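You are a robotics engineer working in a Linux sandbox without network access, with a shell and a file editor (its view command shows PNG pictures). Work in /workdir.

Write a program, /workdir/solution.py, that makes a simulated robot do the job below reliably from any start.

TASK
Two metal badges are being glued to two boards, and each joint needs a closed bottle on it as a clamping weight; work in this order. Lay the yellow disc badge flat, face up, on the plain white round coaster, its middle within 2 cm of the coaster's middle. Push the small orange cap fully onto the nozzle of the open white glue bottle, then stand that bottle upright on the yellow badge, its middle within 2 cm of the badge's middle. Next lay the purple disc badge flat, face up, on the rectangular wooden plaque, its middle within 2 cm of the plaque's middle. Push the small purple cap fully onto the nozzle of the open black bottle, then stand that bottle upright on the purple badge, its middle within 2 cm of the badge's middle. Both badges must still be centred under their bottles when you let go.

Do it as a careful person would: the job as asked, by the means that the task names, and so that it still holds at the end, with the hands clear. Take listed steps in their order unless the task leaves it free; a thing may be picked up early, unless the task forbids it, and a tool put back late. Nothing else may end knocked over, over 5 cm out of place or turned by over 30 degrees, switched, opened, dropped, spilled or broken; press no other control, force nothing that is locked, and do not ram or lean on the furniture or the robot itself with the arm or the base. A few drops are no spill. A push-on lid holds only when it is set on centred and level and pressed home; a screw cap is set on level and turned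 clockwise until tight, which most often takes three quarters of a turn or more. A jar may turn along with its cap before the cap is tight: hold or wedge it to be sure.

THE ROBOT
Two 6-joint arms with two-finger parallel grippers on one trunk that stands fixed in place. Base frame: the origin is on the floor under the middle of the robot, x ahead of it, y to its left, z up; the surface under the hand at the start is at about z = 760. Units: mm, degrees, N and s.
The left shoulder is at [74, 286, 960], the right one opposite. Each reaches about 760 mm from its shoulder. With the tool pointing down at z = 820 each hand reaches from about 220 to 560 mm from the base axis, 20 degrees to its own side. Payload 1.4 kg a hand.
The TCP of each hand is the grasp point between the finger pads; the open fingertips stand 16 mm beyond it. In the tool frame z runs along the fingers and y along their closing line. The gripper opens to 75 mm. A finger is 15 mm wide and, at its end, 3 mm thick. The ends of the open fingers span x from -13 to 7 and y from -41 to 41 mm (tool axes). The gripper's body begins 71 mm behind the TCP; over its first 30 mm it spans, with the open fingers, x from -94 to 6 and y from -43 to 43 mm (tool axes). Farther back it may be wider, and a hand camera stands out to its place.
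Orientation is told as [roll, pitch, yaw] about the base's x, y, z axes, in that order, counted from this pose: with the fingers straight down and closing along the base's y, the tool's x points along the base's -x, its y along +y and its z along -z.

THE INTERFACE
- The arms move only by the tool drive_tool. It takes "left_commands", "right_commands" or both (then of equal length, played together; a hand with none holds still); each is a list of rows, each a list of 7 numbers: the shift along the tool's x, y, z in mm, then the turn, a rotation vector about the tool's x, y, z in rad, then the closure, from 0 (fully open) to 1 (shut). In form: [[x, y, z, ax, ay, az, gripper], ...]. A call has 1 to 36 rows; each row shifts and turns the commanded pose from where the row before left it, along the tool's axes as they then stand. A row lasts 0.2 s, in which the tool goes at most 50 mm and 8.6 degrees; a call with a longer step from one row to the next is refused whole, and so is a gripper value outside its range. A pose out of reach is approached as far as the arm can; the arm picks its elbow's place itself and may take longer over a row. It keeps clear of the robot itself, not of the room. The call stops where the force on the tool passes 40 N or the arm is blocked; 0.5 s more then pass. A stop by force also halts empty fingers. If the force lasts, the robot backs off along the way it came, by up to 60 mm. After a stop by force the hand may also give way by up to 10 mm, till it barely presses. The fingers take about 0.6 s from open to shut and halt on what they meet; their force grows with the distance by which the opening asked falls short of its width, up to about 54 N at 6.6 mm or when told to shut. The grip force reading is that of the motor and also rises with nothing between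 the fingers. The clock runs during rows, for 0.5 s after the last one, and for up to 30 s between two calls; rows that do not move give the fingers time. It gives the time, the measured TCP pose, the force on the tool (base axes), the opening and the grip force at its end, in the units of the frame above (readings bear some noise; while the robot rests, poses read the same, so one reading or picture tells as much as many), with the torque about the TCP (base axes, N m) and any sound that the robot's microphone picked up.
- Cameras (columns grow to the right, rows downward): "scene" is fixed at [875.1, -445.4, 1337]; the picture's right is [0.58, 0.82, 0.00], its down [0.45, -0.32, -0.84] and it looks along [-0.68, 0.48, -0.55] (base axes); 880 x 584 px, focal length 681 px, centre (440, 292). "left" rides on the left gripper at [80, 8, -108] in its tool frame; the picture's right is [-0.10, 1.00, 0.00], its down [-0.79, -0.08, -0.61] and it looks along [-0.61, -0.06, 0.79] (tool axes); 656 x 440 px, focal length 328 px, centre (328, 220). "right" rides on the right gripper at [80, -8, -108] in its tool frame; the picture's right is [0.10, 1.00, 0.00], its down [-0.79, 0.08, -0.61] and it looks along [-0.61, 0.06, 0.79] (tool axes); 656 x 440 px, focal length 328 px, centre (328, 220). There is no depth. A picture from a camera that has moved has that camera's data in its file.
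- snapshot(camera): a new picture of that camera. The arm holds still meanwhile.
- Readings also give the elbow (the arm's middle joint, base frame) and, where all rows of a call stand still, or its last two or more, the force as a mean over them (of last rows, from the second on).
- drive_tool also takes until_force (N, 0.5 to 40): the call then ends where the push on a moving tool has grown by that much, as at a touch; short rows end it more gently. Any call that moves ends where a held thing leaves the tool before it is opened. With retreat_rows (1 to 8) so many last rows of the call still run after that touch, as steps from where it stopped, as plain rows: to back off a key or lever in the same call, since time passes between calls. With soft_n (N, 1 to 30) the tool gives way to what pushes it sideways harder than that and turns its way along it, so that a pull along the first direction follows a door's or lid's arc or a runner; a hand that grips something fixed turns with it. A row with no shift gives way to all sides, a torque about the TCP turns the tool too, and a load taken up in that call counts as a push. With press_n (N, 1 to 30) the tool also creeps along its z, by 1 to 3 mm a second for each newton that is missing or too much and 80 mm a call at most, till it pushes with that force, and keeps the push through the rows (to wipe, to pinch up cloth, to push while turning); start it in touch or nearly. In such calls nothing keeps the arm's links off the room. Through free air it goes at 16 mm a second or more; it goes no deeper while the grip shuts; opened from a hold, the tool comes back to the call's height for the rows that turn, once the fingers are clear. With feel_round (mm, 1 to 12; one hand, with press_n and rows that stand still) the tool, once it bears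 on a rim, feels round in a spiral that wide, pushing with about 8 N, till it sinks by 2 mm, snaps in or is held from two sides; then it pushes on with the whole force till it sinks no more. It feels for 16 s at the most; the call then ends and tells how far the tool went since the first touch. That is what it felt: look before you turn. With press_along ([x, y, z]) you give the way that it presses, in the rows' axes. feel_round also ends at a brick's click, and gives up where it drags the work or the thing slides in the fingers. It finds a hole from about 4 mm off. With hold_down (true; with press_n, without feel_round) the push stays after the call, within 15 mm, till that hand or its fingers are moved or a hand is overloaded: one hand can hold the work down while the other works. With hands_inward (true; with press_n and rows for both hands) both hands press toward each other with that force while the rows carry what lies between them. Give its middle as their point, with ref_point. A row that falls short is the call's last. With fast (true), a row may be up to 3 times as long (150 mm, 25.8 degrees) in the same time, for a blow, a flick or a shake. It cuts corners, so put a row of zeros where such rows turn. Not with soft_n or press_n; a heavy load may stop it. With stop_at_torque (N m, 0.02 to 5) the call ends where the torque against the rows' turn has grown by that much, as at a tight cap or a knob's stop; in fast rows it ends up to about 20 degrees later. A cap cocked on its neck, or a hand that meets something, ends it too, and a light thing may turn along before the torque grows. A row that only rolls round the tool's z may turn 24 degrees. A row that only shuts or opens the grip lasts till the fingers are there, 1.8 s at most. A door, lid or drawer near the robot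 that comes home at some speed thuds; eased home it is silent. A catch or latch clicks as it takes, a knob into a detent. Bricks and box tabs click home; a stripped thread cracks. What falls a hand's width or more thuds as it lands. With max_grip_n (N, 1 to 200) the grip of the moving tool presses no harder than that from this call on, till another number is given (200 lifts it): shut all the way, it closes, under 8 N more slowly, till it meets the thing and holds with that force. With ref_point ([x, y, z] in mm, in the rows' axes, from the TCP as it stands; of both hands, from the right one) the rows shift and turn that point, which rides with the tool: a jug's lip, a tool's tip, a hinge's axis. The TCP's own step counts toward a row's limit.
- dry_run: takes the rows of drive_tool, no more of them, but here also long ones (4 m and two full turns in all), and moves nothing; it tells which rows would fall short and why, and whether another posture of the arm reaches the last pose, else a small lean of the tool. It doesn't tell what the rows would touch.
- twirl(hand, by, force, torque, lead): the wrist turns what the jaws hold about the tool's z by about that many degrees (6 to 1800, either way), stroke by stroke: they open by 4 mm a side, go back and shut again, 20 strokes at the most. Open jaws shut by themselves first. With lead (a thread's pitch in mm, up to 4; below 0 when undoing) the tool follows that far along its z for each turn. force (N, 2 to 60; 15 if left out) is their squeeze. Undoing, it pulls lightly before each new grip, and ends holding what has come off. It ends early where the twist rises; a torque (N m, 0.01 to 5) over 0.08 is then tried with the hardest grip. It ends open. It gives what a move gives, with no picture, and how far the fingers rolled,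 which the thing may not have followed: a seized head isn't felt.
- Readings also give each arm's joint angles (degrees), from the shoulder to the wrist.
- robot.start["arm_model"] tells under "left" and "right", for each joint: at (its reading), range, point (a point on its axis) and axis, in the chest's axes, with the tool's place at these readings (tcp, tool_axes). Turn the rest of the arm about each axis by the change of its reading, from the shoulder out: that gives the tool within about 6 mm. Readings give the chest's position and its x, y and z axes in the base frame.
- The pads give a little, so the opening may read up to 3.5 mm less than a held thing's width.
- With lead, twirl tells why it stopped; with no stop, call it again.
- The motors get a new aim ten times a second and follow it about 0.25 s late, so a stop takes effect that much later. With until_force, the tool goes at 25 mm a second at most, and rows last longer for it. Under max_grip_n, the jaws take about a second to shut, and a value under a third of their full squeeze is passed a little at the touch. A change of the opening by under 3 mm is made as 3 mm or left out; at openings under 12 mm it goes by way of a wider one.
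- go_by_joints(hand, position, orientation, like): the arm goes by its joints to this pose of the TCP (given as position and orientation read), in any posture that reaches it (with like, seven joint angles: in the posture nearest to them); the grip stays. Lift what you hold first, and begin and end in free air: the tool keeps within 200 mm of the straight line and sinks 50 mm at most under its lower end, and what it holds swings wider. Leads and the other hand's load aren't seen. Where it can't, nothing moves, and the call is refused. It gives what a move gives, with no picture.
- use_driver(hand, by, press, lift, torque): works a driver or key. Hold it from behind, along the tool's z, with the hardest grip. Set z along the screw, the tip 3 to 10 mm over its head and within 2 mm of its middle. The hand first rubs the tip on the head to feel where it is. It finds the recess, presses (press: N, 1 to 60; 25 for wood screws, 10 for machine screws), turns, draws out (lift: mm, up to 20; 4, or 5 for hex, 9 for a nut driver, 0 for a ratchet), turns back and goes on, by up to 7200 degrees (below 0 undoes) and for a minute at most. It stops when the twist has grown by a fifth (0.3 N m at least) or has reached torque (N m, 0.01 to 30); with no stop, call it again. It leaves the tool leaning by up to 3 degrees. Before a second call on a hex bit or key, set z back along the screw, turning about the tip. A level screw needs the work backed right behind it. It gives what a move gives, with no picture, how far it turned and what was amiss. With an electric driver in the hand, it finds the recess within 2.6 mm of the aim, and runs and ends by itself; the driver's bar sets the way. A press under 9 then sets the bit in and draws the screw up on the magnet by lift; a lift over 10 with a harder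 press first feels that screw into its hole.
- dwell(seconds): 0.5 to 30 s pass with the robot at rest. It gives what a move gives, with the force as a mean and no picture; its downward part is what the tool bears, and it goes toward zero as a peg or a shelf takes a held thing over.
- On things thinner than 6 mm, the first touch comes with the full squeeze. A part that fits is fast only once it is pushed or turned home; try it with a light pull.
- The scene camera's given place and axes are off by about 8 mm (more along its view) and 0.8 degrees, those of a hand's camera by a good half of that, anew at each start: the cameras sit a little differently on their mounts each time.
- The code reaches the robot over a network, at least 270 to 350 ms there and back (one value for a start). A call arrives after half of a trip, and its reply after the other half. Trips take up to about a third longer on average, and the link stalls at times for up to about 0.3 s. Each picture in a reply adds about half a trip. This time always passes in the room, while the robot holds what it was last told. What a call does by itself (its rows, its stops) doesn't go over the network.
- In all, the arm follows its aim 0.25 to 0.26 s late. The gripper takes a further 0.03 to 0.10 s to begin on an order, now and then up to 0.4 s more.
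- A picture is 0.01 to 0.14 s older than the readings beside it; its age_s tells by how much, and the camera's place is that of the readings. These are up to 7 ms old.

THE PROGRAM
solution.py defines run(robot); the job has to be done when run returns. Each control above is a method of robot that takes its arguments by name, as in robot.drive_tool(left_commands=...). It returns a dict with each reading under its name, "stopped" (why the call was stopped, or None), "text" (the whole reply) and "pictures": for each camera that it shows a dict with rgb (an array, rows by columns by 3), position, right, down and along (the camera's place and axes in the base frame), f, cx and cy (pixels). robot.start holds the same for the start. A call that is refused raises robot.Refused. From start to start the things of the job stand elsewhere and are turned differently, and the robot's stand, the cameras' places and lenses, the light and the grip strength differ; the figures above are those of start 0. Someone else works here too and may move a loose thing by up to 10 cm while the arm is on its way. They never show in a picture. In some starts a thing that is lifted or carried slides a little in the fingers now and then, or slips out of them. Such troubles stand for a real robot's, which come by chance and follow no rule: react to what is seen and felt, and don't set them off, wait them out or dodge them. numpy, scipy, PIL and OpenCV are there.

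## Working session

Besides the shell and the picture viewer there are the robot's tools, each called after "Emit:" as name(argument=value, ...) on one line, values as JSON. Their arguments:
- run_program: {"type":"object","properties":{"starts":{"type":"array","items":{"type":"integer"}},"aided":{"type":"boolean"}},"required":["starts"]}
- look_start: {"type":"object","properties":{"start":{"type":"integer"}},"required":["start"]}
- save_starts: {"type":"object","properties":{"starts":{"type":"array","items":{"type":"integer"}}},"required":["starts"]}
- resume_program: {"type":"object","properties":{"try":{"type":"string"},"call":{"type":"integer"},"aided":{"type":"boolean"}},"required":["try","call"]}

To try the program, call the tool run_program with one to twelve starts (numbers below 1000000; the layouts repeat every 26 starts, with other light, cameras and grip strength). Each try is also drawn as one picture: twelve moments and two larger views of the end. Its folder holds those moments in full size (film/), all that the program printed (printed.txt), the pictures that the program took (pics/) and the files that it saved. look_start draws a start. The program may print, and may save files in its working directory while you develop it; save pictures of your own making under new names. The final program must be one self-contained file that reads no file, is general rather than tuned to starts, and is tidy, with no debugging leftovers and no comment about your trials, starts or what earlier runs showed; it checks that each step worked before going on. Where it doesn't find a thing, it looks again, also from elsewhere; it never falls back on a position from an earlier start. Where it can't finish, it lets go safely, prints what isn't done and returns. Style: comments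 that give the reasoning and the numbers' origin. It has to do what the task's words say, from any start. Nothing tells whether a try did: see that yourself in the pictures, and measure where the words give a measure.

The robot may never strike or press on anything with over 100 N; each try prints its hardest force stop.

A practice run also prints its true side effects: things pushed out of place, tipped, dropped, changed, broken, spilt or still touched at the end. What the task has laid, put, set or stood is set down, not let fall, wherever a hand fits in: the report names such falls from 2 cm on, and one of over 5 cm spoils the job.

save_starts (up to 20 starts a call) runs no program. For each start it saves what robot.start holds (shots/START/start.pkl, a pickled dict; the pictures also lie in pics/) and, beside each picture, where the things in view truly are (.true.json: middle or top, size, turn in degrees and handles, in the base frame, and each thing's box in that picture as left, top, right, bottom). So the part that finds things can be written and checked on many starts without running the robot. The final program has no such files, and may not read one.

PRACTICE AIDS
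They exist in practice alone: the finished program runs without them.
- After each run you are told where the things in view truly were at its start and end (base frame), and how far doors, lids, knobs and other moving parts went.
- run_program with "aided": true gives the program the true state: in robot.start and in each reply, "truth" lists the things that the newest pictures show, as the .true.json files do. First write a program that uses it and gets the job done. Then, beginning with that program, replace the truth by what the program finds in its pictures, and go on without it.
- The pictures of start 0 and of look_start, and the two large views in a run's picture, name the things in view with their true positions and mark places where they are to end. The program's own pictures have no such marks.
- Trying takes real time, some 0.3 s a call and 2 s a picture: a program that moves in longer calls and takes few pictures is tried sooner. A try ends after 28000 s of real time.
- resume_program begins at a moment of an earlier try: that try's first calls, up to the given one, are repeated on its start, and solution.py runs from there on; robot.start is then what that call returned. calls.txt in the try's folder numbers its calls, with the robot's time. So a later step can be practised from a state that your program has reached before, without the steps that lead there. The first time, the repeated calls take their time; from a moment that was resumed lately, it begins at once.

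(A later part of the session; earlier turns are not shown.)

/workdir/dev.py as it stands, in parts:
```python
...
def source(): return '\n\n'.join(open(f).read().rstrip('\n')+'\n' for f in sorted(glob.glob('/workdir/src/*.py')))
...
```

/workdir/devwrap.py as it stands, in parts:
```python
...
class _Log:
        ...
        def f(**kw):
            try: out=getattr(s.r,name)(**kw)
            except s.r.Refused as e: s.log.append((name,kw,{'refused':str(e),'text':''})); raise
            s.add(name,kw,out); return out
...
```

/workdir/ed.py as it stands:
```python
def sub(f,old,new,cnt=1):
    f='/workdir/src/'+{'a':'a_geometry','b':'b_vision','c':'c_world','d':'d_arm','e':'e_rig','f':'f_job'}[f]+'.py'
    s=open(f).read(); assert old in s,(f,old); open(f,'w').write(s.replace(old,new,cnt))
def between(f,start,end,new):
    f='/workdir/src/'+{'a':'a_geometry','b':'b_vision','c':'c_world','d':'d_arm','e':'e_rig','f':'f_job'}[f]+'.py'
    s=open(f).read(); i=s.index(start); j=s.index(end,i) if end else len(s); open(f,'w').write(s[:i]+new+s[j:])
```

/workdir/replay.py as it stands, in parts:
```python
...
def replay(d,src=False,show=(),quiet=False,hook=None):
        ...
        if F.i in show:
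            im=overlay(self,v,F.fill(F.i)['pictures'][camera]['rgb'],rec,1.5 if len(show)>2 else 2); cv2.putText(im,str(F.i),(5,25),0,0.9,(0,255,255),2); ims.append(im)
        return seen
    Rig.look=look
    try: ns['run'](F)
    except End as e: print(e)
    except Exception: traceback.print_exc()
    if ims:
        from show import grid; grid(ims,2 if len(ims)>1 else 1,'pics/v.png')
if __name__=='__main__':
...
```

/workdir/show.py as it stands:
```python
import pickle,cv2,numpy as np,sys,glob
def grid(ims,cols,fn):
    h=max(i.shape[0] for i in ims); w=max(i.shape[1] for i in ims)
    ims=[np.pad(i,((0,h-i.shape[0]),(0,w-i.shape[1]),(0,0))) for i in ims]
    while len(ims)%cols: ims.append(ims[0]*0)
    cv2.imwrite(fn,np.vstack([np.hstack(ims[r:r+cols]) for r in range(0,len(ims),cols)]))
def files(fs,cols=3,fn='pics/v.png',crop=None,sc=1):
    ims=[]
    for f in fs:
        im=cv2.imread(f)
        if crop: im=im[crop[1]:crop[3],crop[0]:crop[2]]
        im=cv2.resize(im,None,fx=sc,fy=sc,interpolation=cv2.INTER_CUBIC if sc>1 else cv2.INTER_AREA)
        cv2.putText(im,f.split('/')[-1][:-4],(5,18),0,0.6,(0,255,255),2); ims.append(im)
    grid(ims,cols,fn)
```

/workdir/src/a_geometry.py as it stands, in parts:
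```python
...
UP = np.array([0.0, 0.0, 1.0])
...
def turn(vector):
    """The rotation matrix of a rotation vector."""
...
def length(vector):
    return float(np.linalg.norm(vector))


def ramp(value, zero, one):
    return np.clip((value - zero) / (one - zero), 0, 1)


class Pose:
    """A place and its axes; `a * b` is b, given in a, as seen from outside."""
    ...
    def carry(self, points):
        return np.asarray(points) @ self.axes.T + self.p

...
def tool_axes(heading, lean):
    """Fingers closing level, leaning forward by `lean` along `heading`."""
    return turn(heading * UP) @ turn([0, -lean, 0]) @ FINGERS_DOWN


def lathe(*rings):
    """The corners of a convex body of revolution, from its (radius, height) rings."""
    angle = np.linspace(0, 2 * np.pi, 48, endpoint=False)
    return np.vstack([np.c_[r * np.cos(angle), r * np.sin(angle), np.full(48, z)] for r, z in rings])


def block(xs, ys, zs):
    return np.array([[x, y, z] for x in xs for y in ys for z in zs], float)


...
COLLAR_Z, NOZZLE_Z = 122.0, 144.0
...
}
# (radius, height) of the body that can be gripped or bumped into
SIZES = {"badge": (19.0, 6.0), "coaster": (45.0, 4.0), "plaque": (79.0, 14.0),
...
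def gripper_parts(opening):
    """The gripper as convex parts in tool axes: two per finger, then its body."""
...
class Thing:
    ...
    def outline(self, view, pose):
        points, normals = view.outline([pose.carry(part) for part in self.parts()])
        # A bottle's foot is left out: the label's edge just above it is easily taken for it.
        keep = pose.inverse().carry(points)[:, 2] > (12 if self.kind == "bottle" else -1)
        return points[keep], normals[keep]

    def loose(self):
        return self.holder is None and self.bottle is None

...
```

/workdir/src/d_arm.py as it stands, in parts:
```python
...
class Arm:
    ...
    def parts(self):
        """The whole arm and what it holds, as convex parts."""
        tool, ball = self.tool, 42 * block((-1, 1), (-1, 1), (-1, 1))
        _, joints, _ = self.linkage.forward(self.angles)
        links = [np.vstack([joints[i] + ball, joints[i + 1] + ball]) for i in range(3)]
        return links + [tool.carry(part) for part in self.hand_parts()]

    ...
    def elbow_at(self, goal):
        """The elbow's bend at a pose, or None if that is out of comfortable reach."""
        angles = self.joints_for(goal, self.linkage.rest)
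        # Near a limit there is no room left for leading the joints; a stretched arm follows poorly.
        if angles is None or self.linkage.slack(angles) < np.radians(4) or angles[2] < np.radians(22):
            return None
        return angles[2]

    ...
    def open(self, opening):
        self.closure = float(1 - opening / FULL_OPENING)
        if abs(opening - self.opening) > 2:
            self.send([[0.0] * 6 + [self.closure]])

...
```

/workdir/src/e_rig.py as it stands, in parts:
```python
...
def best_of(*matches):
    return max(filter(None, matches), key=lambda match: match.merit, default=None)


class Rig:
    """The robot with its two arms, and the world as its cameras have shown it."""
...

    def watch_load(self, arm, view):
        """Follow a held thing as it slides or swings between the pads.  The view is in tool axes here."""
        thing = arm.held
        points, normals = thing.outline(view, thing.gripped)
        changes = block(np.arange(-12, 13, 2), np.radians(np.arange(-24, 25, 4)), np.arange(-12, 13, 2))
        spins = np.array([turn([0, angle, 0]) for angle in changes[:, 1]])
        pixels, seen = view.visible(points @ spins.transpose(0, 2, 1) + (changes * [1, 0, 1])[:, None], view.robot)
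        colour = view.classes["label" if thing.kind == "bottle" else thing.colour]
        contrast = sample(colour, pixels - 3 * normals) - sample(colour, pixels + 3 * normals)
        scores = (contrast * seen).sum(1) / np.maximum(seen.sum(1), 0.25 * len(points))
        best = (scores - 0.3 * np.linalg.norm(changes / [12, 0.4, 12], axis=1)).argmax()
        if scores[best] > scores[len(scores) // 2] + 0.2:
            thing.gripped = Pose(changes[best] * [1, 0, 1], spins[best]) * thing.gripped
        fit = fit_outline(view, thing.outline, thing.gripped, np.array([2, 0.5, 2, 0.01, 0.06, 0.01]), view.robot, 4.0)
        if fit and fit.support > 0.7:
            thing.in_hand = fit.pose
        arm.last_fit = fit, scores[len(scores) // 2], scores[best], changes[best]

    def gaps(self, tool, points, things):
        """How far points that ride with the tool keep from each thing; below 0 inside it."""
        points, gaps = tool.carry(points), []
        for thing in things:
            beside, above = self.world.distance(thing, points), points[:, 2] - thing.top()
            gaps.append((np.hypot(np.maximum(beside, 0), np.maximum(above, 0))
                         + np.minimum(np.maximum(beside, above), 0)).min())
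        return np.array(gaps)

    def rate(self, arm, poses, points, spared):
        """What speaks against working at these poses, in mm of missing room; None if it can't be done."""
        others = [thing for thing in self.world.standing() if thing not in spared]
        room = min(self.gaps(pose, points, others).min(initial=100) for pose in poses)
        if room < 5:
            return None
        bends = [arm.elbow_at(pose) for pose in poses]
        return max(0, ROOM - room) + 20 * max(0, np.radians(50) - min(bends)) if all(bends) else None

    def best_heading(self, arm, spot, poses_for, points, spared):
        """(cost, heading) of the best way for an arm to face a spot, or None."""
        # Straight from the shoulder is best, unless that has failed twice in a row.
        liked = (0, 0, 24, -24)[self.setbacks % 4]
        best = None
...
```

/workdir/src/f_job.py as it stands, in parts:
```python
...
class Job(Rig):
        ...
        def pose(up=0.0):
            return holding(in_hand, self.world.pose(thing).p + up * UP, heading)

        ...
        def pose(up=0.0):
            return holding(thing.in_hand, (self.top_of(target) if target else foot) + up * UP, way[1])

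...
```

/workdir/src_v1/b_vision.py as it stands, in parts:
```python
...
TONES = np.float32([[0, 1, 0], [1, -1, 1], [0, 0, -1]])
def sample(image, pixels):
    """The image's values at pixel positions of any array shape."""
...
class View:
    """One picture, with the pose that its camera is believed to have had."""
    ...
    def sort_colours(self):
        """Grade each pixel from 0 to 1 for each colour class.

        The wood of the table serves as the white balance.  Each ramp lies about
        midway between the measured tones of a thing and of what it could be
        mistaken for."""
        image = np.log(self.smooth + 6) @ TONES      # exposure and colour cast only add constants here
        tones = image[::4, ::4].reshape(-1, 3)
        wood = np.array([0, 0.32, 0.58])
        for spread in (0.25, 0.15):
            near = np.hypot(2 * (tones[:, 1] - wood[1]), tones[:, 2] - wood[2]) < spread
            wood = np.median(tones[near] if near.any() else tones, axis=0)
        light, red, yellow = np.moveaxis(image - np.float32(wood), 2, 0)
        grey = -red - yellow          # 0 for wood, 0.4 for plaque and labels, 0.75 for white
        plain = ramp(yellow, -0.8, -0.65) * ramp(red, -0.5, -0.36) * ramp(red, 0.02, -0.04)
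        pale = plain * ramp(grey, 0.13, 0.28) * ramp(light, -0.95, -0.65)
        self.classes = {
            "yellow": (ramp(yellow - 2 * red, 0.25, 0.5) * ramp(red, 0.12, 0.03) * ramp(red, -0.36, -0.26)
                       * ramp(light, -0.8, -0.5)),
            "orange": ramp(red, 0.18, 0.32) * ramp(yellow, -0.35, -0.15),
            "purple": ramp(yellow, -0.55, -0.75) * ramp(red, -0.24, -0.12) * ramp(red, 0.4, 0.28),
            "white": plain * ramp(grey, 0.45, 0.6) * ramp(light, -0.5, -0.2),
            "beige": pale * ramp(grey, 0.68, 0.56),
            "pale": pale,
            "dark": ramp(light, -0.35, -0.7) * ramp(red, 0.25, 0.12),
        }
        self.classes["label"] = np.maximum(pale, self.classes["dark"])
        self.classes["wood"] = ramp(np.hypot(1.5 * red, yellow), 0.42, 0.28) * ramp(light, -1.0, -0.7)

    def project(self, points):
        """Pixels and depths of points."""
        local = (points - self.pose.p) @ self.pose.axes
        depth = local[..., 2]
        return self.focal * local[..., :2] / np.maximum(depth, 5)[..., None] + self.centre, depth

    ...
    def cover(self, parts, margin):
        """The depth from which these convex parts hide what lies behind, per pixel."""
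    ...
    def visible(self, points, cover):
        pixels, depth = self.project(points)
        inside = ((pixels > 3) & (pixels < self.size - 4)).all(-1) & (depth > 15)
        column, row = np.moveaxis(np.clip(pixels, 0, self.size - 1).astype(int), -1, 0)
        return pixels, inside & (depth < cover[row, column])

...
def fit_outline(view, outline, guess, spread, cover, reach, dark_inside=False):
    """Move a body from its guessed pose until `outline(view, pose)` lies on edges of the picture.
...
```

```bash
cd /workdir; cat > t_held.py <<'EOF'
"""Run watch_load from disturbed starting poses on collected pictures."""
from dev import *
from PIL import Image
from types import SimpleNamespace as NS
np.set_printoptions(precision=1,suppress=True,linewidth=200)
ns={}; exec(compile(source(),'sol','exec'),ns); globals().update({k:v for k,v in ns.items() if not k.startswith('__')})
D=sum((pickle.load(open(f,'rb')) for f in sorted(glob.glob('held*.pkl'))),[]); rng=np.random.default_rng(0)
amp=float(sys.argv[1]); step=int(sys.argv[2]); kinds=sys.argv[3].split(',') if len(sys.argv)>3 else ['cap','badge','bottle']
res={k:[] for k in kinds}; t0=time.time(); ims=[]
for e in D[::step]:
    th=Thing(e['name'],0); th.cap=e['cap'] and Thing(e['cap'],0)
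    if th.kind not in kinds or e['true'] is None: continue
    ref=Pose(*e['in_hand']); mid={'cap':13.3,'badge':3,'bottle':72}[th.kind]*UP
    pic=dict(e['pic'],rgb=np.array(Image.open(e['file']).convert('RGB')))
    view=View(pic,Pose(*e['mount'])); view.sort_colours(); view.robot=view.cover(gripper_parts(e['opening']),2)
    a=rng.uniform(0,2*np.pi); r=amp*rng.uniform(0,1)*{'cap':.5,'badge':.5,'bottle':1}[th.kind]
    th.gripped=th.in_hand=Pose([r*np.cos(a),0,r*np.sin(a)],turn([0,rng.uniform(-1,1)*amp/100,0]))*ref
    arm=NS(held=th); ok=Rig.watch_load(None,arm,view)
    err=th.in_hand.carry(mid)-e['true']; tilt=np.degrees(np.arccos(np.clip((Pose(*e['tool'])*th.in_hand).axes[2,2],-1,1)))
    if np.isnan(err).any(): err=th.in_hand.carry(mid)-ref.carry(mid)
    res[th.kind].append([*err,tilt-e['tilt']])
    if length(err)>4 or abs(tilt-e['tilt'])>5 or not ok:
        print(e['d'][5:],e['i'],th.name,'ok',ok,'err',err,'tilt %.0f true %d'%(tilt,e['tilt']),'old err',ref.carry(mid)-e['true'],getattr(arm,'dbg',''))
        im=cv2.resize((255*(pic['rgb'][:,:,::-1]/255)**.7).astype(np.uint8),None,fx=1,fy=1)
        for u in view.project(view.outline([th.in_hand.carry(p) for p in th.parts()])[0])[0]: cv2.circle(im,tuple(np.round(u).astype(int).tolist()),1,(0,255,0),-1)
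        cv2.putText(im,e['d'][5:]+' '+str(e['i']),(190,425),0,0.6,(0,255,255),2); ims.append(im[:,170:490])
for k,v in res.items(): v=np.array(v); print(k,len(v),'median',np.median(v,0),'rms',np.sqrt((v**2).mean(0)),'max',np.abs(v).max(0))
print('s each',(time.time()-t0)/sum(map(len,res.values())))
if ims:
    from show import grid; grid(ims[:10],5,'pics/v.png')
EOF
python3 - <<'EOF'
from ed import *
between('e',"    def watch_load","    def gaps",'''    def watch_load(self, arm, view):
        """Follow a held thing as it slides or swings between the pads; tells if it was made out.

        The view is in tool axes here."""
        thing = arm.held
        colour = view.classes["label" if thing.kind == "bottle" else thing.colour]
        if thing.cap:
            colour = np.maximum(colour, view.classes[thing.cap.colour])

        def scores(points, normals, gap):
            """For outlines: how much of each has the thing's colour inside and another one outside."""
            pixels, seen = view.visible(points, view.robot)
            inner, outer = pixels - gap * normals, pixels + gap * normals
            jump = np.linalg.norm(sample(view.tones, inner) - sample(view.tones, outer), axis=-1)
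            agree = (0.3 + 0.7 * sample(colour, inner)) * ramp(jump, 0.04, 0.2)
            return (agree * seen).sum(-1) / np.maximum(seen.sum(-1), 0.3 * len(normals))

        # A thing can slide as far as it reaches into the fingers, and swing about their closing line.
        points, normals = (array[::2] for array in thing.outline(view, thing.in_hand))
        reach = np.arange(-36, 37, 3) if thing.kind == "bottle" else np.arange(-18, 19, 1.5)
        changes = block(reach, np.radians(np.arange(-30, 31, 6)), reach)
        spins = Rotation.from_rotvec(changes * [0, 1, 0]).as_matrix()
        coarse = scores(points @ spins.transpose(0, 2, 1) + (changes * [1, 0, 1])[:, None], normals, 4)
        guesses = [thing.in_hand]
        for _ in range(5):
            best = coarse.argmax()
            guesses.append(Pose(changes[best] * [1, 0, 1], spins[best]) * thing.in_hand)
            coarse[(np.abs(changes - changes[best]) < [4, 0.15, 4]).all(1)] = 0
        fits = []
        for guess in guesses:
            fit = fit_outline(view, thing.outline, guess, np.array([4, 0.5, 4, 0.01, 0.1, 0.01]), view.robot, 5.0)
            if fit:
                fit.merit = fit.support * scores(*thing.outline(view, fit.pose), 2) + 0.05 * (guess is guesses[0])
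                fits.append(fit)
        fit = best_of(*fits)
        arm.dbg=[(round(f.merit,2),round(f.support,2)) for f in fits]
        if fit and fit.support > 0.7:
            thing.in_hand = fit.pose
        return bool(fit and fit.support > 0.7)

''')
sub('b',"        image = np.log(self.smooth + 6) @ TONES      #","        image = self.tones = np.log(self.smooth + 6) @ TONES      #")
EOF
python3 t_held.py 0 2 | cut -c1-220
```

```text
011_start1 139 purple cap ok True err [-2.4  0.7  3.4] tilt 11 true 0 old err [ 0.9  0.4 -1.9] [(np.float64(0.76), np.float64(0.82)), (np.float64(0.89), np.float64(0.91)), (np.float64(0.82), np.float64(0.9)), (np.float64
011_start38 48 orange cap ok True err [ 3.5 -1.1  5.4] tilt 32 true 1 old err [ 2.2 -0.9 -0.5] [(np.float64(0.77), np.float64(1.0)), (np.float64(0.67), np.float64(0.67)), (np.float64(0.69), np.float64(0.69)), (np.float64
011_start38 70 white bottle ok True err [ 2.5 -1.7 -2.8] tilt 1 true 1 old err [ 2.4 -1.7 -2.6] [(np.float64(0.71), np.float64(0.82)), (np.float64(0.67), np.float64(0.82)), (np.float64(0.65), np.float64(0.74)), (np.float
011_start38 117 purple cap ok True err [ 1.7 -0.7 -5.2] tilt 3 true 1 old err [ 0.1 -0.4 -1.3] [(np.float64(0.85), np.float64(0.89)), (np.float64(0.77), np.float64(0.83)), (np.float64(0.79), np.float64(0.86)), (np.float6
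011_start38 159 black bottle ok True err [-1.2 -5.8  0.6] tilt 1 true 1 old err [-1.2 -5.8  0.6] [(np.float64(0.79), np.float64(0.89)), (np.float64(0.74), np.float64(0.89)), (np.float64(0.24), np.float64(0.35)), (np.floa
011_start5 34 orange cap ok True err [2.  0.4 5. ] tilt 32 true 1 old err [-1.7  0.6  2. ] [(np.float64(0.81), np.float64(1.0)), (np.float64(0.64), np.float64(0.65)), (np.float64(0.75), np.float64(0.75)), (np.float64(0.6
011_start5 42 orange cap ok True err [3.9 0.4 2.1] tilt 33 true 1 old err [-1.5  0.7  1.4] [(np.float64(0.81), np.float64(1.0)), (np.float64(0.7), np.float64(0.7)), (np.float64(0.7), np.float64(0.7)), (np.float64(0.75), 
011_start5 133 black bottle ok True err [ 3.1  2.2 -1.2] tilt 0 true 0 old err [ 3.1  2.2 -1.2] [(np.float64(0.75), np.float64(0.84)), (np.float64(0.55), np.float64(0.61)), (np.float64(0.36), np.float64(0.47)), (np.float
011_start5 138 black bottle ok True err [ 3.3  2.7 -1.4] tilt 0 true 0 old err [ 3.3  2.7 -1.4] [(np.float64(0.78), np.float64(0.85)), (np.float64(0.56), np.float64(0.61)), (np.float64(0.57), np.float64(0.62)), (np.float
012_start10 12 yellow badge ok True err [-4.7 -4.6 17.6] tilt 17 true 2 old err [-0.4 -4.1 -1.2] [(np.float64(0.6), np.float64(0.81)), (np.float64(0.61), np.float64(0.72)), (np.float64(0.53), np.float64(0.61)), (np.float
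012_start10 33 orange cap ok True err [ 6.5 -0.1 -0.1] tilt 34 true 1 old err [ 0.8  0.1 -0.7] [(np.float64(0.85), np.float64(1.0)), (np.float64(0.8), np.float64(0.8)), (np.float64(0.83), np.float64(0.84)), (np.float64(0
012_start10 41 orange cap ok True err [7.  0.3 0.2] tilt 34 true 2 old err [ 1.3  0.5 -0.3] [(np.float64(0.83), np.float64(1.0)), (np.float64(0.73), np.float64(0.73)), (np.float64(0.75), np.float64(0.76)), (np.float64(0.
012_start11 32 orange cap ok True err [ 1.6 -0.2  8.2] tilt 32 true 1 old err [-0.7 -0.   1.9] [(np.float64(0.81), np.float64(1.0)), (np.float64(0.6), np.float64(0.61)), (np.float64(0.58), np.float64(0.59)), (np.float64(
012_start11 107 purple cap ok True err [ 3.   0.3 -4.6] tilt 1 true 0 old err [ 1.8  0.4 -2.8] [(np.float64(0.76), np.float64(0.91)), (np.float64(0.29), np.float64(0.37)), (np.float64(0.45), np.float64(0.47)), (np.float6
012_start11 130 black bottle ok True err [19.1  0.4 18.6] tilt 1 true 2 old err [nan nan nan] [(np.float64(0.36), np.float64(0.53)), (np.float64(0.85), np.float64(0.87)), (np.float64(0.85), np.float64(0.87)), (np.float64
012_start11 134 black bottle ok True err [18.5  0.3 19.4] tilt 1 true 2 old err [nan nan nan] [(np.float64(0.3), np.float64(0.44)), (np.float64(0.69), np.float64(0.77)), (np.float64(0.68), np.float64(0.77)), (np.float64(
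012_start12 35 orange cap ok True err [ 6.  -0.9  2.2] tilt 34 true 2 old err [ 1.5 -0.5  0.9] [(np.float64(0.79), np.float64(1.0)), (np.float64(0.6), np.float64(0.63)), (np.float64(0.62), np.float64(0.62)), (np.float64(
012_start12 108 purple cap ok True err [-0.5 -0.1  1.4] tilt 6 true 0 old err [ 1.1 -0.2 -1. ] [(np.float64(0.73), np.float64(0.78)), (np.float64(0.89), np.float64(0.9)), (np.float64(0.91), np.float64(0.94)), (np.float64
012_start13 31 orange cap ok True err [ 6.3  0.6 -0.4] tilt 35 true 0 old err [-1.   0.6  1.5] [(np.float64(0.76), np.float64(1.0)), (np.float64(0.79), np.float64(0.79)), (np.float64(0.72), np.float64(0.72)), (np.float64
012_start6 31 orange cap ok True err [ 3.2 -0.   4.7] tilt 33 true 0 old err [-1.1  0.1  1.7] [(np.float64(0.8), np.float64(1.0)), (np.float64(0.71), np.float64(0.71)), (np.float64(0.68), np.float64(0.68)), (np.float64(0
012_start8 31 orange cap ok True err [ 5.4 -0.6  0.8] tilt 35 true 0 old err [-1.2 -0.4  1.2] [(np.float64(0.75), np.float64(1.0)), (np.float64(0.66), np.float64(0.66)), (np.float64(0.63), np.float64(0.63)), (np.float64(
012_start8 36 orange cap ok True err [ 4.4 -0.4  6.1] tilt 31 true 1 old err [ 1.6 -0.1  0.7] [(np.float64(0.8), np.float64(0.93)), (np.float64(0.55), np.float64(0.57)), (np.float64(0.75), np.float64(0.76)), (np.float64(
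012_start8 101 purple cap ok True err [-2.2  0.1  2.9] tilt 9 true 0 old err [nan nan nan] [(np.float64(0.99), np.float64(0.94)), (np.float64(0.97), np.float64(0.97)), (np.float64(0.97), np.float64(0.97)), (np.float64(0.
cap 38 median [ 1.5 -0.   0.2  1. ] rms [ 2.9  0.6  2.7 17.6] max [ 7.   1.9  8.2 35.4]
badge 29 median [-0.7 -0.5  0.8 -0.5] rms [1.4 1.2 3.4 2.8] max [ 4.7  4.6 17.6 14.6]
bottle 56 median [-0.1  0.1 -0.  -0.5] rms [3.8 1.4 3.7 0.7] max [19.1  5.8 19.4  1.7]
s each 0.2652783277558117
```

```bash
cd /workdir; python3 - <<'EOF'
from ed import *
between('e',"        # A thing can slide as far","    def gaps",'''        # A thing can slide as far as it reaches into the fingers, and swing about their closing line.
        points, normals = (array[::2] for array in thing.outline(view, thing.gripped))
        reach = np.linspace(-1, 1, 25) * (36 if thing.kind == "bottle" else 18)
        changes = block(reach, np.radians(np.arange(-30, 31, 6)), reach)
        spins = Rotation.from_rotvec(changes * [0, 1, 0]).as_matrix()
        # Outlines look alike along the line of sight and when tilted either way: the least change wins.
        prices = 0.1 * np.linalg.norm(changes / [reach[-1], 0.25, reach[-1]], axis=1)
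        coarse = scores(points @ spins.transpose(0, 2, 1) + (changes * [1, 0, 1])[:, None], normals, 4) - prices
        fits, pick = [], prices.argmin()
        for _ in range(6):
            guess = Pose(changes[pick] * [1, 0, 1], spins[pick]) * thing.gripped
            fit = fit_outline(view, thing.outline, guess, np.array([2, 0.5, 2, 0.01, 0.05, 0.01]), view.robot, 4.0)
            if fit and fit.support > 0.7:
                fit.slid = prices[pick] > 0
                fit.merit = fit.support * scores(*thing.outline(view, fit.pose), 2) - prices[pick] - 0.1 * fit.slid
                fits.append(fit)
            coarse[(np.abs(changes - changes[pick]) < [4, 0.15, 4]).all(1)] = -1
            pick = coarse.argmax()
        fit = best_of(*fits)
        arm.dbg=' '.join('%.2f/%.2f'%(f.merit,f.support) for f in fits)
        if fit:
            thing.in_hand = fit.pose
            thing.gripped = fit.pose if fit.slid else thing.gripped
        return bool(fit)

''')
s=open('t_held.py').read()
s=s.replace("    if np.isnan(err).any(): err=th.in_hand.carry(mid)-ref.carry(mid)\n","""    if not (e['d'][5:] in('012_start10','012_start11') and th.kind=='bottle' and length(err if not np.isnan(err).any() else [9])<4 and length(ref.carry(mid)-th.in_hand.carry(mid))>10): err=th.in_hand.carry(mid)-ref.carry(mid)
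""").replace("if length(err)>4 or","if length(err)>3 or")
open('t_held.py','w').write(s)
EOF
python3 t_held.py 0 1 | cut -c1-200;  python3 t_held.py 25 2 | cut -c1-200
```

```text
011_start1 139 purple cap ok True err [-2.3  0.3  4.2] tilt 4 true 0 old err [ 0.9  0.4 -1.9] 0.72/0.82 0.79/1.00 0.73/0.91 0.74/0.95 0.70/1.00
011_start38 119 purple cap ok True err [ 1.1 -0.2 -2.9] tilt 1 true 1 old err [-0.1  0.2 -1.1] 0.84/0.97 0.60/0.77 0.71/1.00 0.58/0.89 0.49/0.76
012_start11 130 black bottle ok True err [19.1  0.4 18.5] tilt 2 true 2 old err [nan nan nan] 0.69/0.88 0.67/0.87 0.65/0.86 0.64/0.85 0.55/0.77
012_start11 133 black bottle ok True err [18.5  0.3 19.4] tilt 1 true 2 old err [nan nan nan] 0.52/0.79 0.50/0.76 0.50/0.80 0.42/0.70
012_start11 134 black bottle ok True err [18.5  0.3 19.4] tilt 1 true 2 old err [nan nan nan] 0.49/0.75 0.50/0.77 0.49/0.79
012_start11 135 black bottle ok True err [18.3  0.3 19.7] tilt 2 true 2 old err [nan nan nan] 0.49/0.75 0.50/0.76 0.50/0.80 0.42/0.70
012_start11 141 black bottle ok True err [20.4  0.3 18. ] tilt 2 true 3 old err [nan nan nan] 0.66/0.88 0.62/0.85 0.68/0.90 0.52/0.76 0.54/0.79
cap 76 median [-0.   0.   0.1  0.1] rms [0.3 0.  0.6 1.1] max [2.3 0.3 4.2 4.1]
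badge 63 median [-0.   0.   0.1 -0.4] rms [0.1 0.  0.2 0.5] max [0.3 0.1 0.5 0.9]
bottle 106 median [ 0.  -0.  -0.  -0.5] rms [4.1 0.1 4.1 0.7] max [20.4  0.5 19.7  1.7]
s each 0.2537556434164242
011_start1 16 yellow badge ok False err [13.1  0.   0.5] tilt 12 true 1 old err [-0.1 -0.8  0.5] 
011_start1 40 orange cap ok True err [ 4.6  0.3 -6.5] tilt 11 true 1 old err [ 1.3 -0.1 -0.3] 0.76/1.00
011_start1 62 white bottle ok True err [ 6.5  0.  11.3] tilt 1 true 2 old err [-0.5 -0.4 -0.3] 0.50/0.73 0.47/0.73 0.50/0.73 0.47/0.73 0.46/0.71
011_start1 67 white bottle ok True err [4.  0.  6.3] tilt 1 true 1 old err [-0.6 -0.5 -1.2] 0.46/0.71 0.43/0.72 0.46/0.72 0.47/0.74
011_start1 115 purple badge ok True err [-2.   0.3  3.2] tilt 1 true 1 old err [-0.7 -0.3 -0.3] 0.76/0.99 0.75/1.00 0.75/1.00 0.53/0.80 0.59/0.90
011_start1 139 purple cap ok True err [-3.1  0.4  5.4] tilt 4 true 0 old err [ 0.9  0.4 -1.9] 0.54/0.86 0.73/0.95
011_start1 174 black bottle ok False err [20.1  0.  10.4] tilt 8 true 1 old err [ 1.2  0.7 -0.4] 
011_start1 197 black bottle ok False err [-2.1  0.  -5.7] tilt 13 true 1 old err [0.1 1.2 0.5] 
011_start38 14 yellow badge ok True err [-2.8 -0.1  4.6] tilt 3 true 1 old err [ 1.  -1.   0.6] 0.50/0.93 0.46/0.92
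011_start38 19 yellow badge ok False err [-2.   0.  -2.2] tilt 6 true 1 old err [ 0.6 -1.2  0.4] 
011_start38 39 orange cap ok False err [ 2.8  0.  11.1] tilt 4 true 0 old err [ 1.7 -0.5 -0.8] 
011_start38 48 orange cap ok False err [8.8 0.  4.9] tilt 12 true 1 old err [ 2.2 -0.9 -0.5] 
011_start38 117 purple cap ok True err [-4.8  0.4  8.2] tilt 14 true 1 old err [ 0.1 -0.4 -1.3] 0.53/0.75 0.68/0.89 0.70/0.86 0.70/0.89
011_start38 128 purple cap ok True err [-2.1  0.2  3.2] tilt 5 true 1 old err [-0.3 -0.  -0.2] 0.78/0.83 0.65/0.86 0.55/0.86
011_start5 11 yellow badge ok False err [-2.3  0.  -2.3] tilt 12 true 1 old err [-1.9  0.8  0.3] 
011_start5 16 yellow badge ok False err [9.7 0.  2.1] tilt 3 true 1 old err [-1.5 -0.7  0.9] 
011_start5 34 orange cap ok True err [ 3.8 -0.3  2.8] tilt 31 true 1 old err [-1.7  0.6  2. ] 0.74/0.93 0.67/0.86
011_start5 42 orange cap ok True err [-2.4 -0.2  3. ] tilt 7 true 1 old err [-1.5  0.7  1.4] 0.56/0.97 0.57/1.00 0.33/0.70
011_start5 63 white bottle ok True err [2.9 0.  4.8] tilt 0 true 1 old err [-2.4  0.8  0.7] 0.48/0.76 0.42/0.75
011_start5 104 purple cap ok True err [ 2.2 -0.2 -2.8] tilt 8 true 0 old err [ 1.7 -0.2  0.6] 0.90/0.93 0.75/0.90 0.75/0.94 0.73/1.00 0.63/0.84
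011_start5 131 black bottle ok False err [  3.2   0.  -13.1] tilt 6 true 0 old err [ 3.   2.1 -1.4] 
012_start10 33 orange cap ok True err [-1.8 -0.1  2. ] tilt 10 true 1 old err [ 0.8  0.1 -0.7] 0.78/1.00 0.65/1.00 0.55/0.91 0.54/0.88 0.61/1.00
012_start10 87 yellow badge ok False err [1.3 0.  2.5] tilt 10 true 1 old err [-1.5 -1.3  0.4] 
012_start11 32 orange cap ok True err [ 6.   0.1 -2.6] tilt 29 true 1 old err [-0.7 -0.   1.9] 0.37/0.71 0.47/0.81
012_start11 107 purple cap ok True err [ 0.4 -0.1 -1.2] tilt 12 true 0 old err [ 1.8  0.4 -2.8] 0.60/0.79 0.49/0.75 0.47/0.78
012_start11 130 black bottle ok True err [19.1  0.4 18.7] tilt 1 true 2 old err [nan nan nan] 0.68/0.88 0.66/0.86 0.64/0.85 0.65/0.86 0.68/0.87
012_start11 134 black bottle ok True err [18.7  0.3 19.1] tilt 1 true 2 old err [nan nan nan] 0.47/0.73 0.46/0.76 0.51/0.75 0.44/0.78
012_start11 186 purple badge ok True err [-2.1  0.1  3.3] tilt 1 true 1 old err [-1.   0.3  0.7] 0.76/0.99 0.55/0.96 0.40/0.78 0.59/1.00 0.55/1.00
012_start12 30 orange cap ok True err [-1.   0.   0.9] tilt 10 true 0 old err [-1.2  0.1  1.7] 0.75/1.00 0.61/1.00 0.55/0.96
012_start12 35 orange cap ok True err [ 7.2 -0.  -3.1] tilt 36 true 2 old err [ 1.5 -0.5  0.9] 0.56/0.86
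012_start12 108 purple cap ok True err [-1.5  0.1  1.9] tilt 8 true 0 old err [ 1.1 -0.2 -1. ] 0.71/0.90 0.53/0.74 0.58/0.87 0.45/0.72
012_start13 31 orange cap ok True err [ 7.2  0.  -1.5] tilt 35 true 0 old err [-1.   0.6  1.5] 0.52/0.79 0.43/0.71 0.65/0.97
012_start13 36 orange cap ok False err [-12.1   0.    4.9] tilt 12 true 1 old err [0.8 0.8 0.2] 
012_start13 107 purple cap ok True err [ 3.2 -0.1 -4.2] tilt 9 true 1 old err [nan nan nan] 0.88/1.00 0.85/1.00 0.85/1.00 0.82/1.00
012_start13 112 purple cap ok True err [ 4.1 -0.1 -5.4] tilt 10 true 1 old err [ 1.7  0.8 -0.6] 0.80/1.00 0.79/1.00 0.75/0.97 0.78/0.96 0.65/0.92
012_start6 14 yellow badge ok False err [ 8.   0.  -1.4] tilt 8 true 1 old err [-0.5 -0.9  0.8] 
012_start6 31 orange cap ok False err [ 7.2  0.  -3.5] tilt 10 true 0 old err [-1.1  0.1  1.7] 
012_start6 104 purple cap ok True err [-1.9  0.1  2.7] tilt 8 true 1 old err [-0.2 -0.9  0.1] 0.80/0.97 0.83/1.00 0.81/1.00 0.81/1.00 0.80/1.00
012_start6 109 purple cap ok True err [ 3.5 -0.4 -5.4] tilt 9 true 1 old err [-0.9 -0.4  0.6] 0.92/0.97 0.85/1.00 0.81/1.00 0.74/1.00
012_start7 34 orange cap ok False err [5.2 0.  6.5] tilt 6 true 0 old err [ 2.1 -0.8 -0.7] 
012_start7 56 white bottle ok True err [4.2 0.  7.2] tilt 1 true 0 old err [ 0.9 -0.  -1.2] 0.43/0.70
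012_start7 97 purple cap ok True err [ 2.3 -0.2 -3.3] tilt 5 true 0 old err [nan nan nan] 0.88/1.00 0.87/1.00 0.85/1.00 0.84/1.00
012_start8 101 purple cap ok True err [ 2.1 -0.1 -3. ] tilt 6 true 0 old err [nan nan nan] 0.97/0.97 0.87/1.00 0.84/0.97 0.73/0.91
012_start8 106 purple cap ok True err [ 2.4 -0.1 -3.5] tilt 5 true 1 old err [-0.7  0.4 -0.1] 0.90/1.00 0.80/1.00 0.80/1.00 0.79/1.00 0.74/0.97 0.71/0.97
cap 38 median [ 0.4  0.  -0.3  6.1] rms [ 4.   0.2  3.8 12.2] max [12.1  0.4 11.1 34.9]
badge 29 median [-0.3  0.   0.5  0.3] rms [3.6 0.1 1.8 3.8] max [13.1  0.3  4.6 11.4]
bottle 56 median [-0.1  0.   0.1  0.3] rms [4.7 0.1 4.8 2.1] max [20.1  0.4 19.1 11.5]
s each 0.26316615817992667
```

```bash
cd /workdir; cat > t_heldview.py <<'EOF'
from dev import *
from PIL import Image
from show import grid
ns={}; exec(compile(source(),'sol','exec'),ns); globals().update({k:v for k,v in ns.items() if not k.startswith('__')})
D=sum((pickle.load(open(f,'rb')) for f in sorted(glob.glob('held*.pkl'))),[])
ims=[]
for e in [e for e in D if sys.argv[1] in e['name']][int(sys.argv[2])::int(sys.argv[3])][:12]:
    th=Thing(e['name'],0); pic=dict(e['pic'],rgb=np.array(Image.open(e['file']).convert('RGB')))
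    view=View(pic,Pose(*e['mount'])); view.sort_colours(); u=view.project(Pose(*e['in_hand']).carry(UP*th.height/2))[0].astype(int); h=70
    a=pic['rgb'][max(0,u[1]-h):u[1]+h,u[0]-h:u[0]+h,::-1]; c=view.classes[th.colour][max(0,u[1]-h):u[1]+h,u[0]-h:u[0]+h]
    ims.append(cv2.resize(np.hstack([(255*(a/255)**.7).astype(np.uint8),np.repeat((255*c).astype(np.uint8)[...,None],3,2)]),None,fx=1.6,fy=1.6))
grid(ims,3,sys.argv[4])
EOF
python3 t_heldview.py cap 0 7 pics/a.png; python3 t_heldview.py badge 0 7 pics/b.png; python3 -c "
import cv2,numpy as np
a=cv2.imread('/workdir/pics/a.png');b=cv2.imread('/workdir/pics/b.png');cv2.imwrite('/workdir/pics/v.png',np.vstack([a,b]))"
```

```text
(no output)
```

View /workdir/pics/v.png

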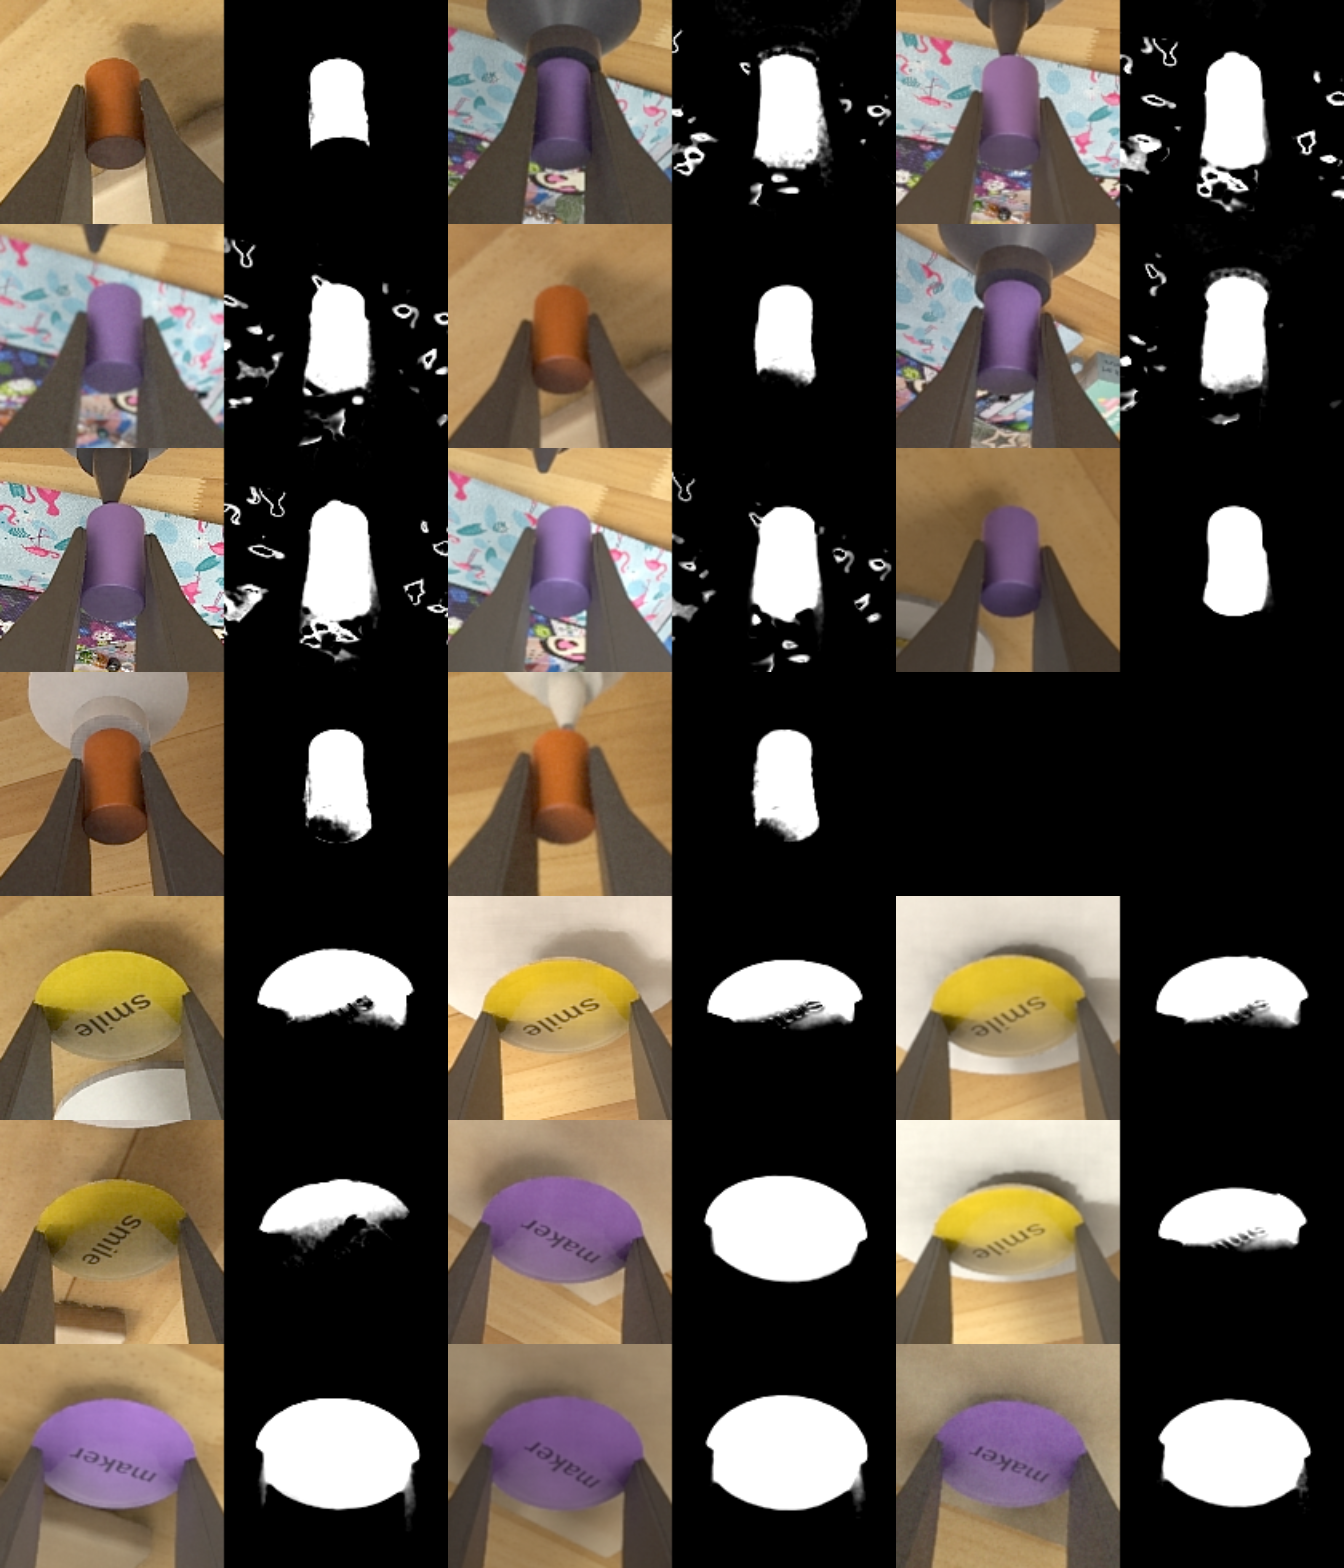

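```bash
cd /workdir; cat > t_rings.py <<'EOF'
from dev import *
from PIL import Image
np.set_printoptions(precision=2,suppress=True,linewidth=200)
ns={}; exec(compile(source(),'sol','exec'),ns); globals().update({k:v for k,v in ns.items() if not k.startswith('__')})
D=pickle.load(open('held1.pkl','rb'))
for name in ('white bottle','black bottle','orange cap','purple cap'):
    S=[]
    for e in [e for e in D if e['name']==name and e['d'][5:] not in('012_start10','012_start11')][::2]:
        pic=dict(e['pic'],rgb=np.array(Image.open(e['file']).convert('RGB'))); view=View(pic,Pose(*e['mount'])); view.sort_colours(); P=Pose(*e['in_hand'])
        z=np.arange(0,135 if 'bottle' in name else 31,0.5); r=np.interp(z,[0,99.5,114.3,122,122.01,150],[24.1,24.1,10.9,10.9,7.7,7.7]) if 'bottle' in name else 7.7+0*z
        pr=0
        for a in (-.5,-.25,0,.25,.5):
            pts=P.carry(np.c_[-r*np.cos(a),r*np.sin(a),z]); px=view.project(pts)[0]
            pr=pr+np.linalg.norm((sample(view.tones,px+[0,1])-sample(view.tones,px-[0,1]))*[1,1.3,1.2],axis=1)/5
        S.append(pr)
    S=np.array(S); m=np.median(S,0); from scipy.signal import find_peaks; from scipy.ndimage import maximum_filter1d as mf
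    print(name,len(S),[(float(z[i]),np.percentile(mf(S,5,1)[:,i],[10,50]).round(2).tolist()) for i in find_peaks(m,0.05,distance=5)[0]])
EOF
python3 t_rings.py
```

```text
white bottle 17 [(2.5, [0.36, 0.69]), (15.0, [0.07, 0.1]), (35.5, [0.15, 0.33]), (39.0, [0.16, 0.24]), (56.5, [0.24, 0.52]), (62.5, [0.22, 0.34]), (100.5, [0.09, 0.14]), (104.5, [0.05, 0.07]), (111.0, [0.05, 0.05]), (114.5, [0.12, 0.19]), (122.5, [0.35, 0.47]), (128.5, [0.06, 0.1]), (131.0, [0.06, 0.1]), (133.5, [0.07, 0.11])]
black bottle 27 [(3.0, [0.28, 0.4]), (14.5, [0.73, 0.84]), (35.0, [0.15, 0.23]), (40.0, [0.11, 0.21]), (55.5, [0.26, 0.37]), (59.0, [0.2, 0.3]), (61.5, [0.32, 0.39]), (86.0, [0.84, 1.0]), (100.5, [0.2, 0.25]), (104.5, [0.09, 0.15]), (108.5, [0.07, 0.13]), (112.0, [0.08, 0.15]), (114.5, [0.31, 0.44]), (119.0, [0.04, 0.09]), (122.0, [0.4, 0.44]), (125.0, [0.06, 0.09]), (128.0, [0.04, 0.08]), (133.0, [0.04, 0.09])]
orange cap 16 [(0.5, [0.56, 0.79]), (12.5, [0.04, 0.06]), (18.0, [0.03, 0.06]), (26.5, [0.4, 0.45])]
purple cap 16 [(0.5, [0.57, 0.63]), (28.0, [0.2, 0.23])]
```

```bash
cd /workdir; python3 - <<'EOF'
from ed import *
sub('a','''# (radius, height) of the body that can be gripped''','''# (radius, height) of the rims that show as edges inside the outline, from close by
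RIMS = {"badge": (), "cap": ((7.7, 27),), "bottle": ((24.1, 100), (10.9, 114.5), (10.9, COLLAR_Z))}
# (radius, height) of the body that can be gripped''')
sub('a','''    def loose(self):''','''    def close_outline(self, view, pose):
        """The outline together with the near side of each rim."""
        lines = [self.outline(view, pose)]
        for radius, height in RIMS[self.kind]:
            points, normals = view.outline([pose.carry(lathe((radius, height)))])
            outward, sight = points - pose.carry(height * UP), view.pose.p - points
            near = (outward * sight).sum(1) > 0.1 * radius * np.linalg.norm(sight, axis=1)
            lines.append((points[near], normals[near]))
        return tuple(np.vstack(arrays) for arrays in zip(*lines))

    def loose(self):''')
sub('e','thing.outline(view, thing.gripped))','thing.close_outline(view, thing.gripped))')
sub('e','fit_outline(view, thing.outline, guess, np.array([2,','fit_outline(view, thing.close_outline, guess, np.array([2,')
sub('e','scores(*thing.outline(view, fit.pose), 2)','scores(*thing.close_outline(view, fit.pose), 2)')
sub('e','(0.3 + 0.7 * sample(colour, inner))','(0.7 + 0.3 * sample(colour, inner))')
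sub('e','prices = 0.1 * np','prices = 0.05 * np')
sub('e','- 0.1 * fit.slid','- 0.08 * fit.slid')
sub('e','for _ in range(6):\n            guess','for _ in range(9):\n            guess')
s=open('t_held.py').read()
s=s.replace("err=th.in_hand.carry(mid)-ref.carry(mid)\n","err=th.in_hand.carry(mid)-ref.carry(mid)-([19,0,19] if e['d'][5:]=='012_start11' and 130<=e['i']<=141 else np.zeros(3))\n").replace("if length(err)>3 or","if length(err)>3.5 or")
open('t_held.py','w').write(s)
EOF
python3 t_held.py 0 1 | cut -c1-170;  python3 t_held.py 25 2 | cut -c1-170
```

```text
011_start1 139 purple cap ok True err [-1.6  0.4  3.4] tilt 1 true 0 old err [ 0.9  0.4 -1.9] 0.71/0.77 0.87/1.00 0.71/0.87 0.74/0.90 0.65/0.83
012_start11 60 white bottle ok False err [0. 0. 0.] tilt 1 true 1 old err [ 0.1  1.1 -1.7] 
cap 76 median [-0.2 -0.   0.3  0.8] rms [0.6 0.1 0.8 1.3] max [1.6 0.4 3.4 2.8]
badge 63 median [-0.   0.   0.1 -0.4] rms [0.1 0.  0.2 0.5] max [0.3 0.1 0.5 0.9]
bottle 106 median [-0.4  0.   0.3  0.3] rms [0.5 0.1 0.3 0.6] max [1.3 0.5 0.9 1.5]
s each 0.33013579212889377
011_start1 139 purple cap ok True err [-1.7  0.4  3.6] tilt 1 true 0 old err [ 0.9  0.4 -1.9] 0.82/1.00
011_start38 14 yellow badge ok True err [-2.8 -0.1  4.6] tilt 3 true 1 old err [ 1.  -1.   0.6] 0.69/0.93 0.52/0.74 0.66/0.92 0.64/0.89 0.56/0.81
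011_start38 117 purple cap ok True err [-2.1  0.3  4.3] tilt 3 true 1 old err [ 0.1 -0.4 -1.3] 0.71/0.85 0.77/0.89 0.56/0.71 0.63/0.78 0.69/0.84 0.64/0.83 0.67/0.85
011_start5 11 yellow badge ok False err [-2.3  0.  -2.3] tilt 12 true 1 old err [-1.9  0.8  0.3] 
012_start10 87 yellow badge ok False err [1.3 0.  2.5] tilt 10 true 1 old err [-1.5 -1.3  0.4] 
012_start11 60 white bottle ok False err [ 0.7  0.  -4.7] tilt 10 true 1 old err [ 0.1  1.1 -1.7] 
012_start11 186 purple badge ok True err [-2.1  0.1  3.3] tilt 1 true 1 old err [-1.   0.3  0.7] 0.89/0.99 0.74/0.96 0.58/0.78 0.78/1.00 0.76/1.00
cap 38 median [ 0.2 -0.  -0.2  1.1] rms [0.9 0.1 1.5 1.5] max [2.1 0.4 4.3 3. ]
badge 29 median [ 0.2  0.  -0.4  0.3] rms [1.2 0.1 1.8 2.8] max [ 2.8  0.2  4.6 11.4]
bottle 56 median [-0.4  0.   0.3  0.4] rms [0.5 0.1 0.7 1.3] max [1.1 0.4 4.7 8.6]
s each 0.331678495174501
```

```bash
cd /workdir; cat > t_lying.py <<'EOF'
from dev import *
from types import SimpleNamespace as NS
ns={}; exec(compile(source(),'sol','exec'),ns); globals().update({k:v for k,v in ns.items() if not k.startswith('__')})
st=pickle.load(open('shots/0/start.pkl','rb')); rig=Rig(NS(start=st))
def ok(p,h,l): 
    return ''.join(a.hand[0] for a in rig.arms.values() if a.elbow_at(Pose(p,tool_axes(h,np.radians(l)))) and a.elbow_at(Pose(p+50*UP,tool_axes(h,np.radians(l)))))
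hs=np.arange(-150,181,30); print(' '*16,' '.join('%4d'%h for h in hs))
for x,y in ((320,0),(320,200),(400,0),(400,300),(480,0),(480,-250),(560,0),(560,200),(620,100)):
    for l in (-40,-30,0,40):
        print((x,y),'%4d'%l,' '*(3-len(str(y))+1),' '.join('%4s'%(ok(np.array([x,y,775.]),np.radians(h),l) or '.') for h in hs))
EOF
python3 t_lying.py
```

```text
                 -150 -120  -90  -60  -30    0   30   60   90  120  150  180
(320, 0)  -40        l    l    .    r    r    .    l    l    .    r    r    .
(320, 0)  -30        l    l    .    r    r    .    l    l    .    r    r    .
(320, 0)    0        l    l    l   lr   lr   lr   lr   lr    r    r    r    .
(320, 0)   40        .    l    l    l   lr   lr   lr    r    r    r    .    .
(320, 200)  -40      l    l    l    l    .    .    l    l    l    .    .    .
(320, 200)  -30      l    l    l   lr    l    l    l    l    l    .    .    .
(320, 200)    0      .    l    l    l    l    l    l    l    l    .    .    .
(320, 200)   40      .    .    l    l    l   lr   lr   lr    r    r    .    .
(400, 0)  -40        l    .    .    r    .    .    .    l    .    .    r    .
(400, 0)  -30        l    l    .    r    .    .    .    l    .    r    r    .
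(400, 0)    0        l    l    l   lr   lr   lr   lr   lr    r    r    r    .
(400, 0)   40        .    l    l    l   lr   lr   lr    r    r    r    .    .
(400, 300)  -40      .    l    l    l    .    .    .    l    l    l    .    .
(400, 300)  -30      .    l    l    l    .    .    .    l    l    l    .    .
(400, 300)    0      .    l    l    l    l    l    l    l    l    l    .    .
(400, 300)   40      .    .    l    l    l    l    l    l    l    .    .    .
(480, 0)  -40        l    .    .    r    .    .    .    l    .    .    r    .
(480, 0)  -30        l    .    .    r    .    .    .    l    .    .    r    .
(480, 0)    0        l    l    .    r    .    .    .    l    .    r    r    .
(480, 0)   40        .    l    l    l   lr   lr   lr    r    r    r    .    .
(480, -250)  -40     .    r    r    .    .    .    .    .    r    r    .    .
(480, -250)  -30     .    .    r    r    .    .    .    .    r    r    .    .
(480, -250)    0     .    .    r    r    r    r    r    r    r    r    .    .
(480, -250)   40     .    .    r    r    r    r    r    r    r    .    .    .
(560, 0)  -40        .    .    r    .    .    .    .    .    l    .    r    .
(560, 0)  -30        .    .    r    .    .    .    .    .    l    .    r    .
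(560, 0)    0        .    .    .    .    .    .    .    .    .    .    .    .
(560, 0)   40        .    .    l    l    l   lr    r    r    r    .    .    .
(560, 200)  -40      .    l    .    .    .    .    .    .    l    .    .    .
(560, 200)  -30      .    l    .    .    .    .    .    .    l    .    .    .
(560, 200)    0      .    l    l    .    .    .    .    .    l    .    .    .
(560, 200)   40      .    .    l    l    l    l    l    l    .    .    .    .
(620, 100)  -40      .    .    .    .    .    .    .    .    .    .    .    .
(620, 100)  -30      .    .    .    .    .    .    .    .    .    .    .    .
(620, 100)    0      .    .    .    .    .    .    .    .    .    .    .    .
(620, 100)   40      .    .    .    l    l    l    l    .    .    .    .    .
```

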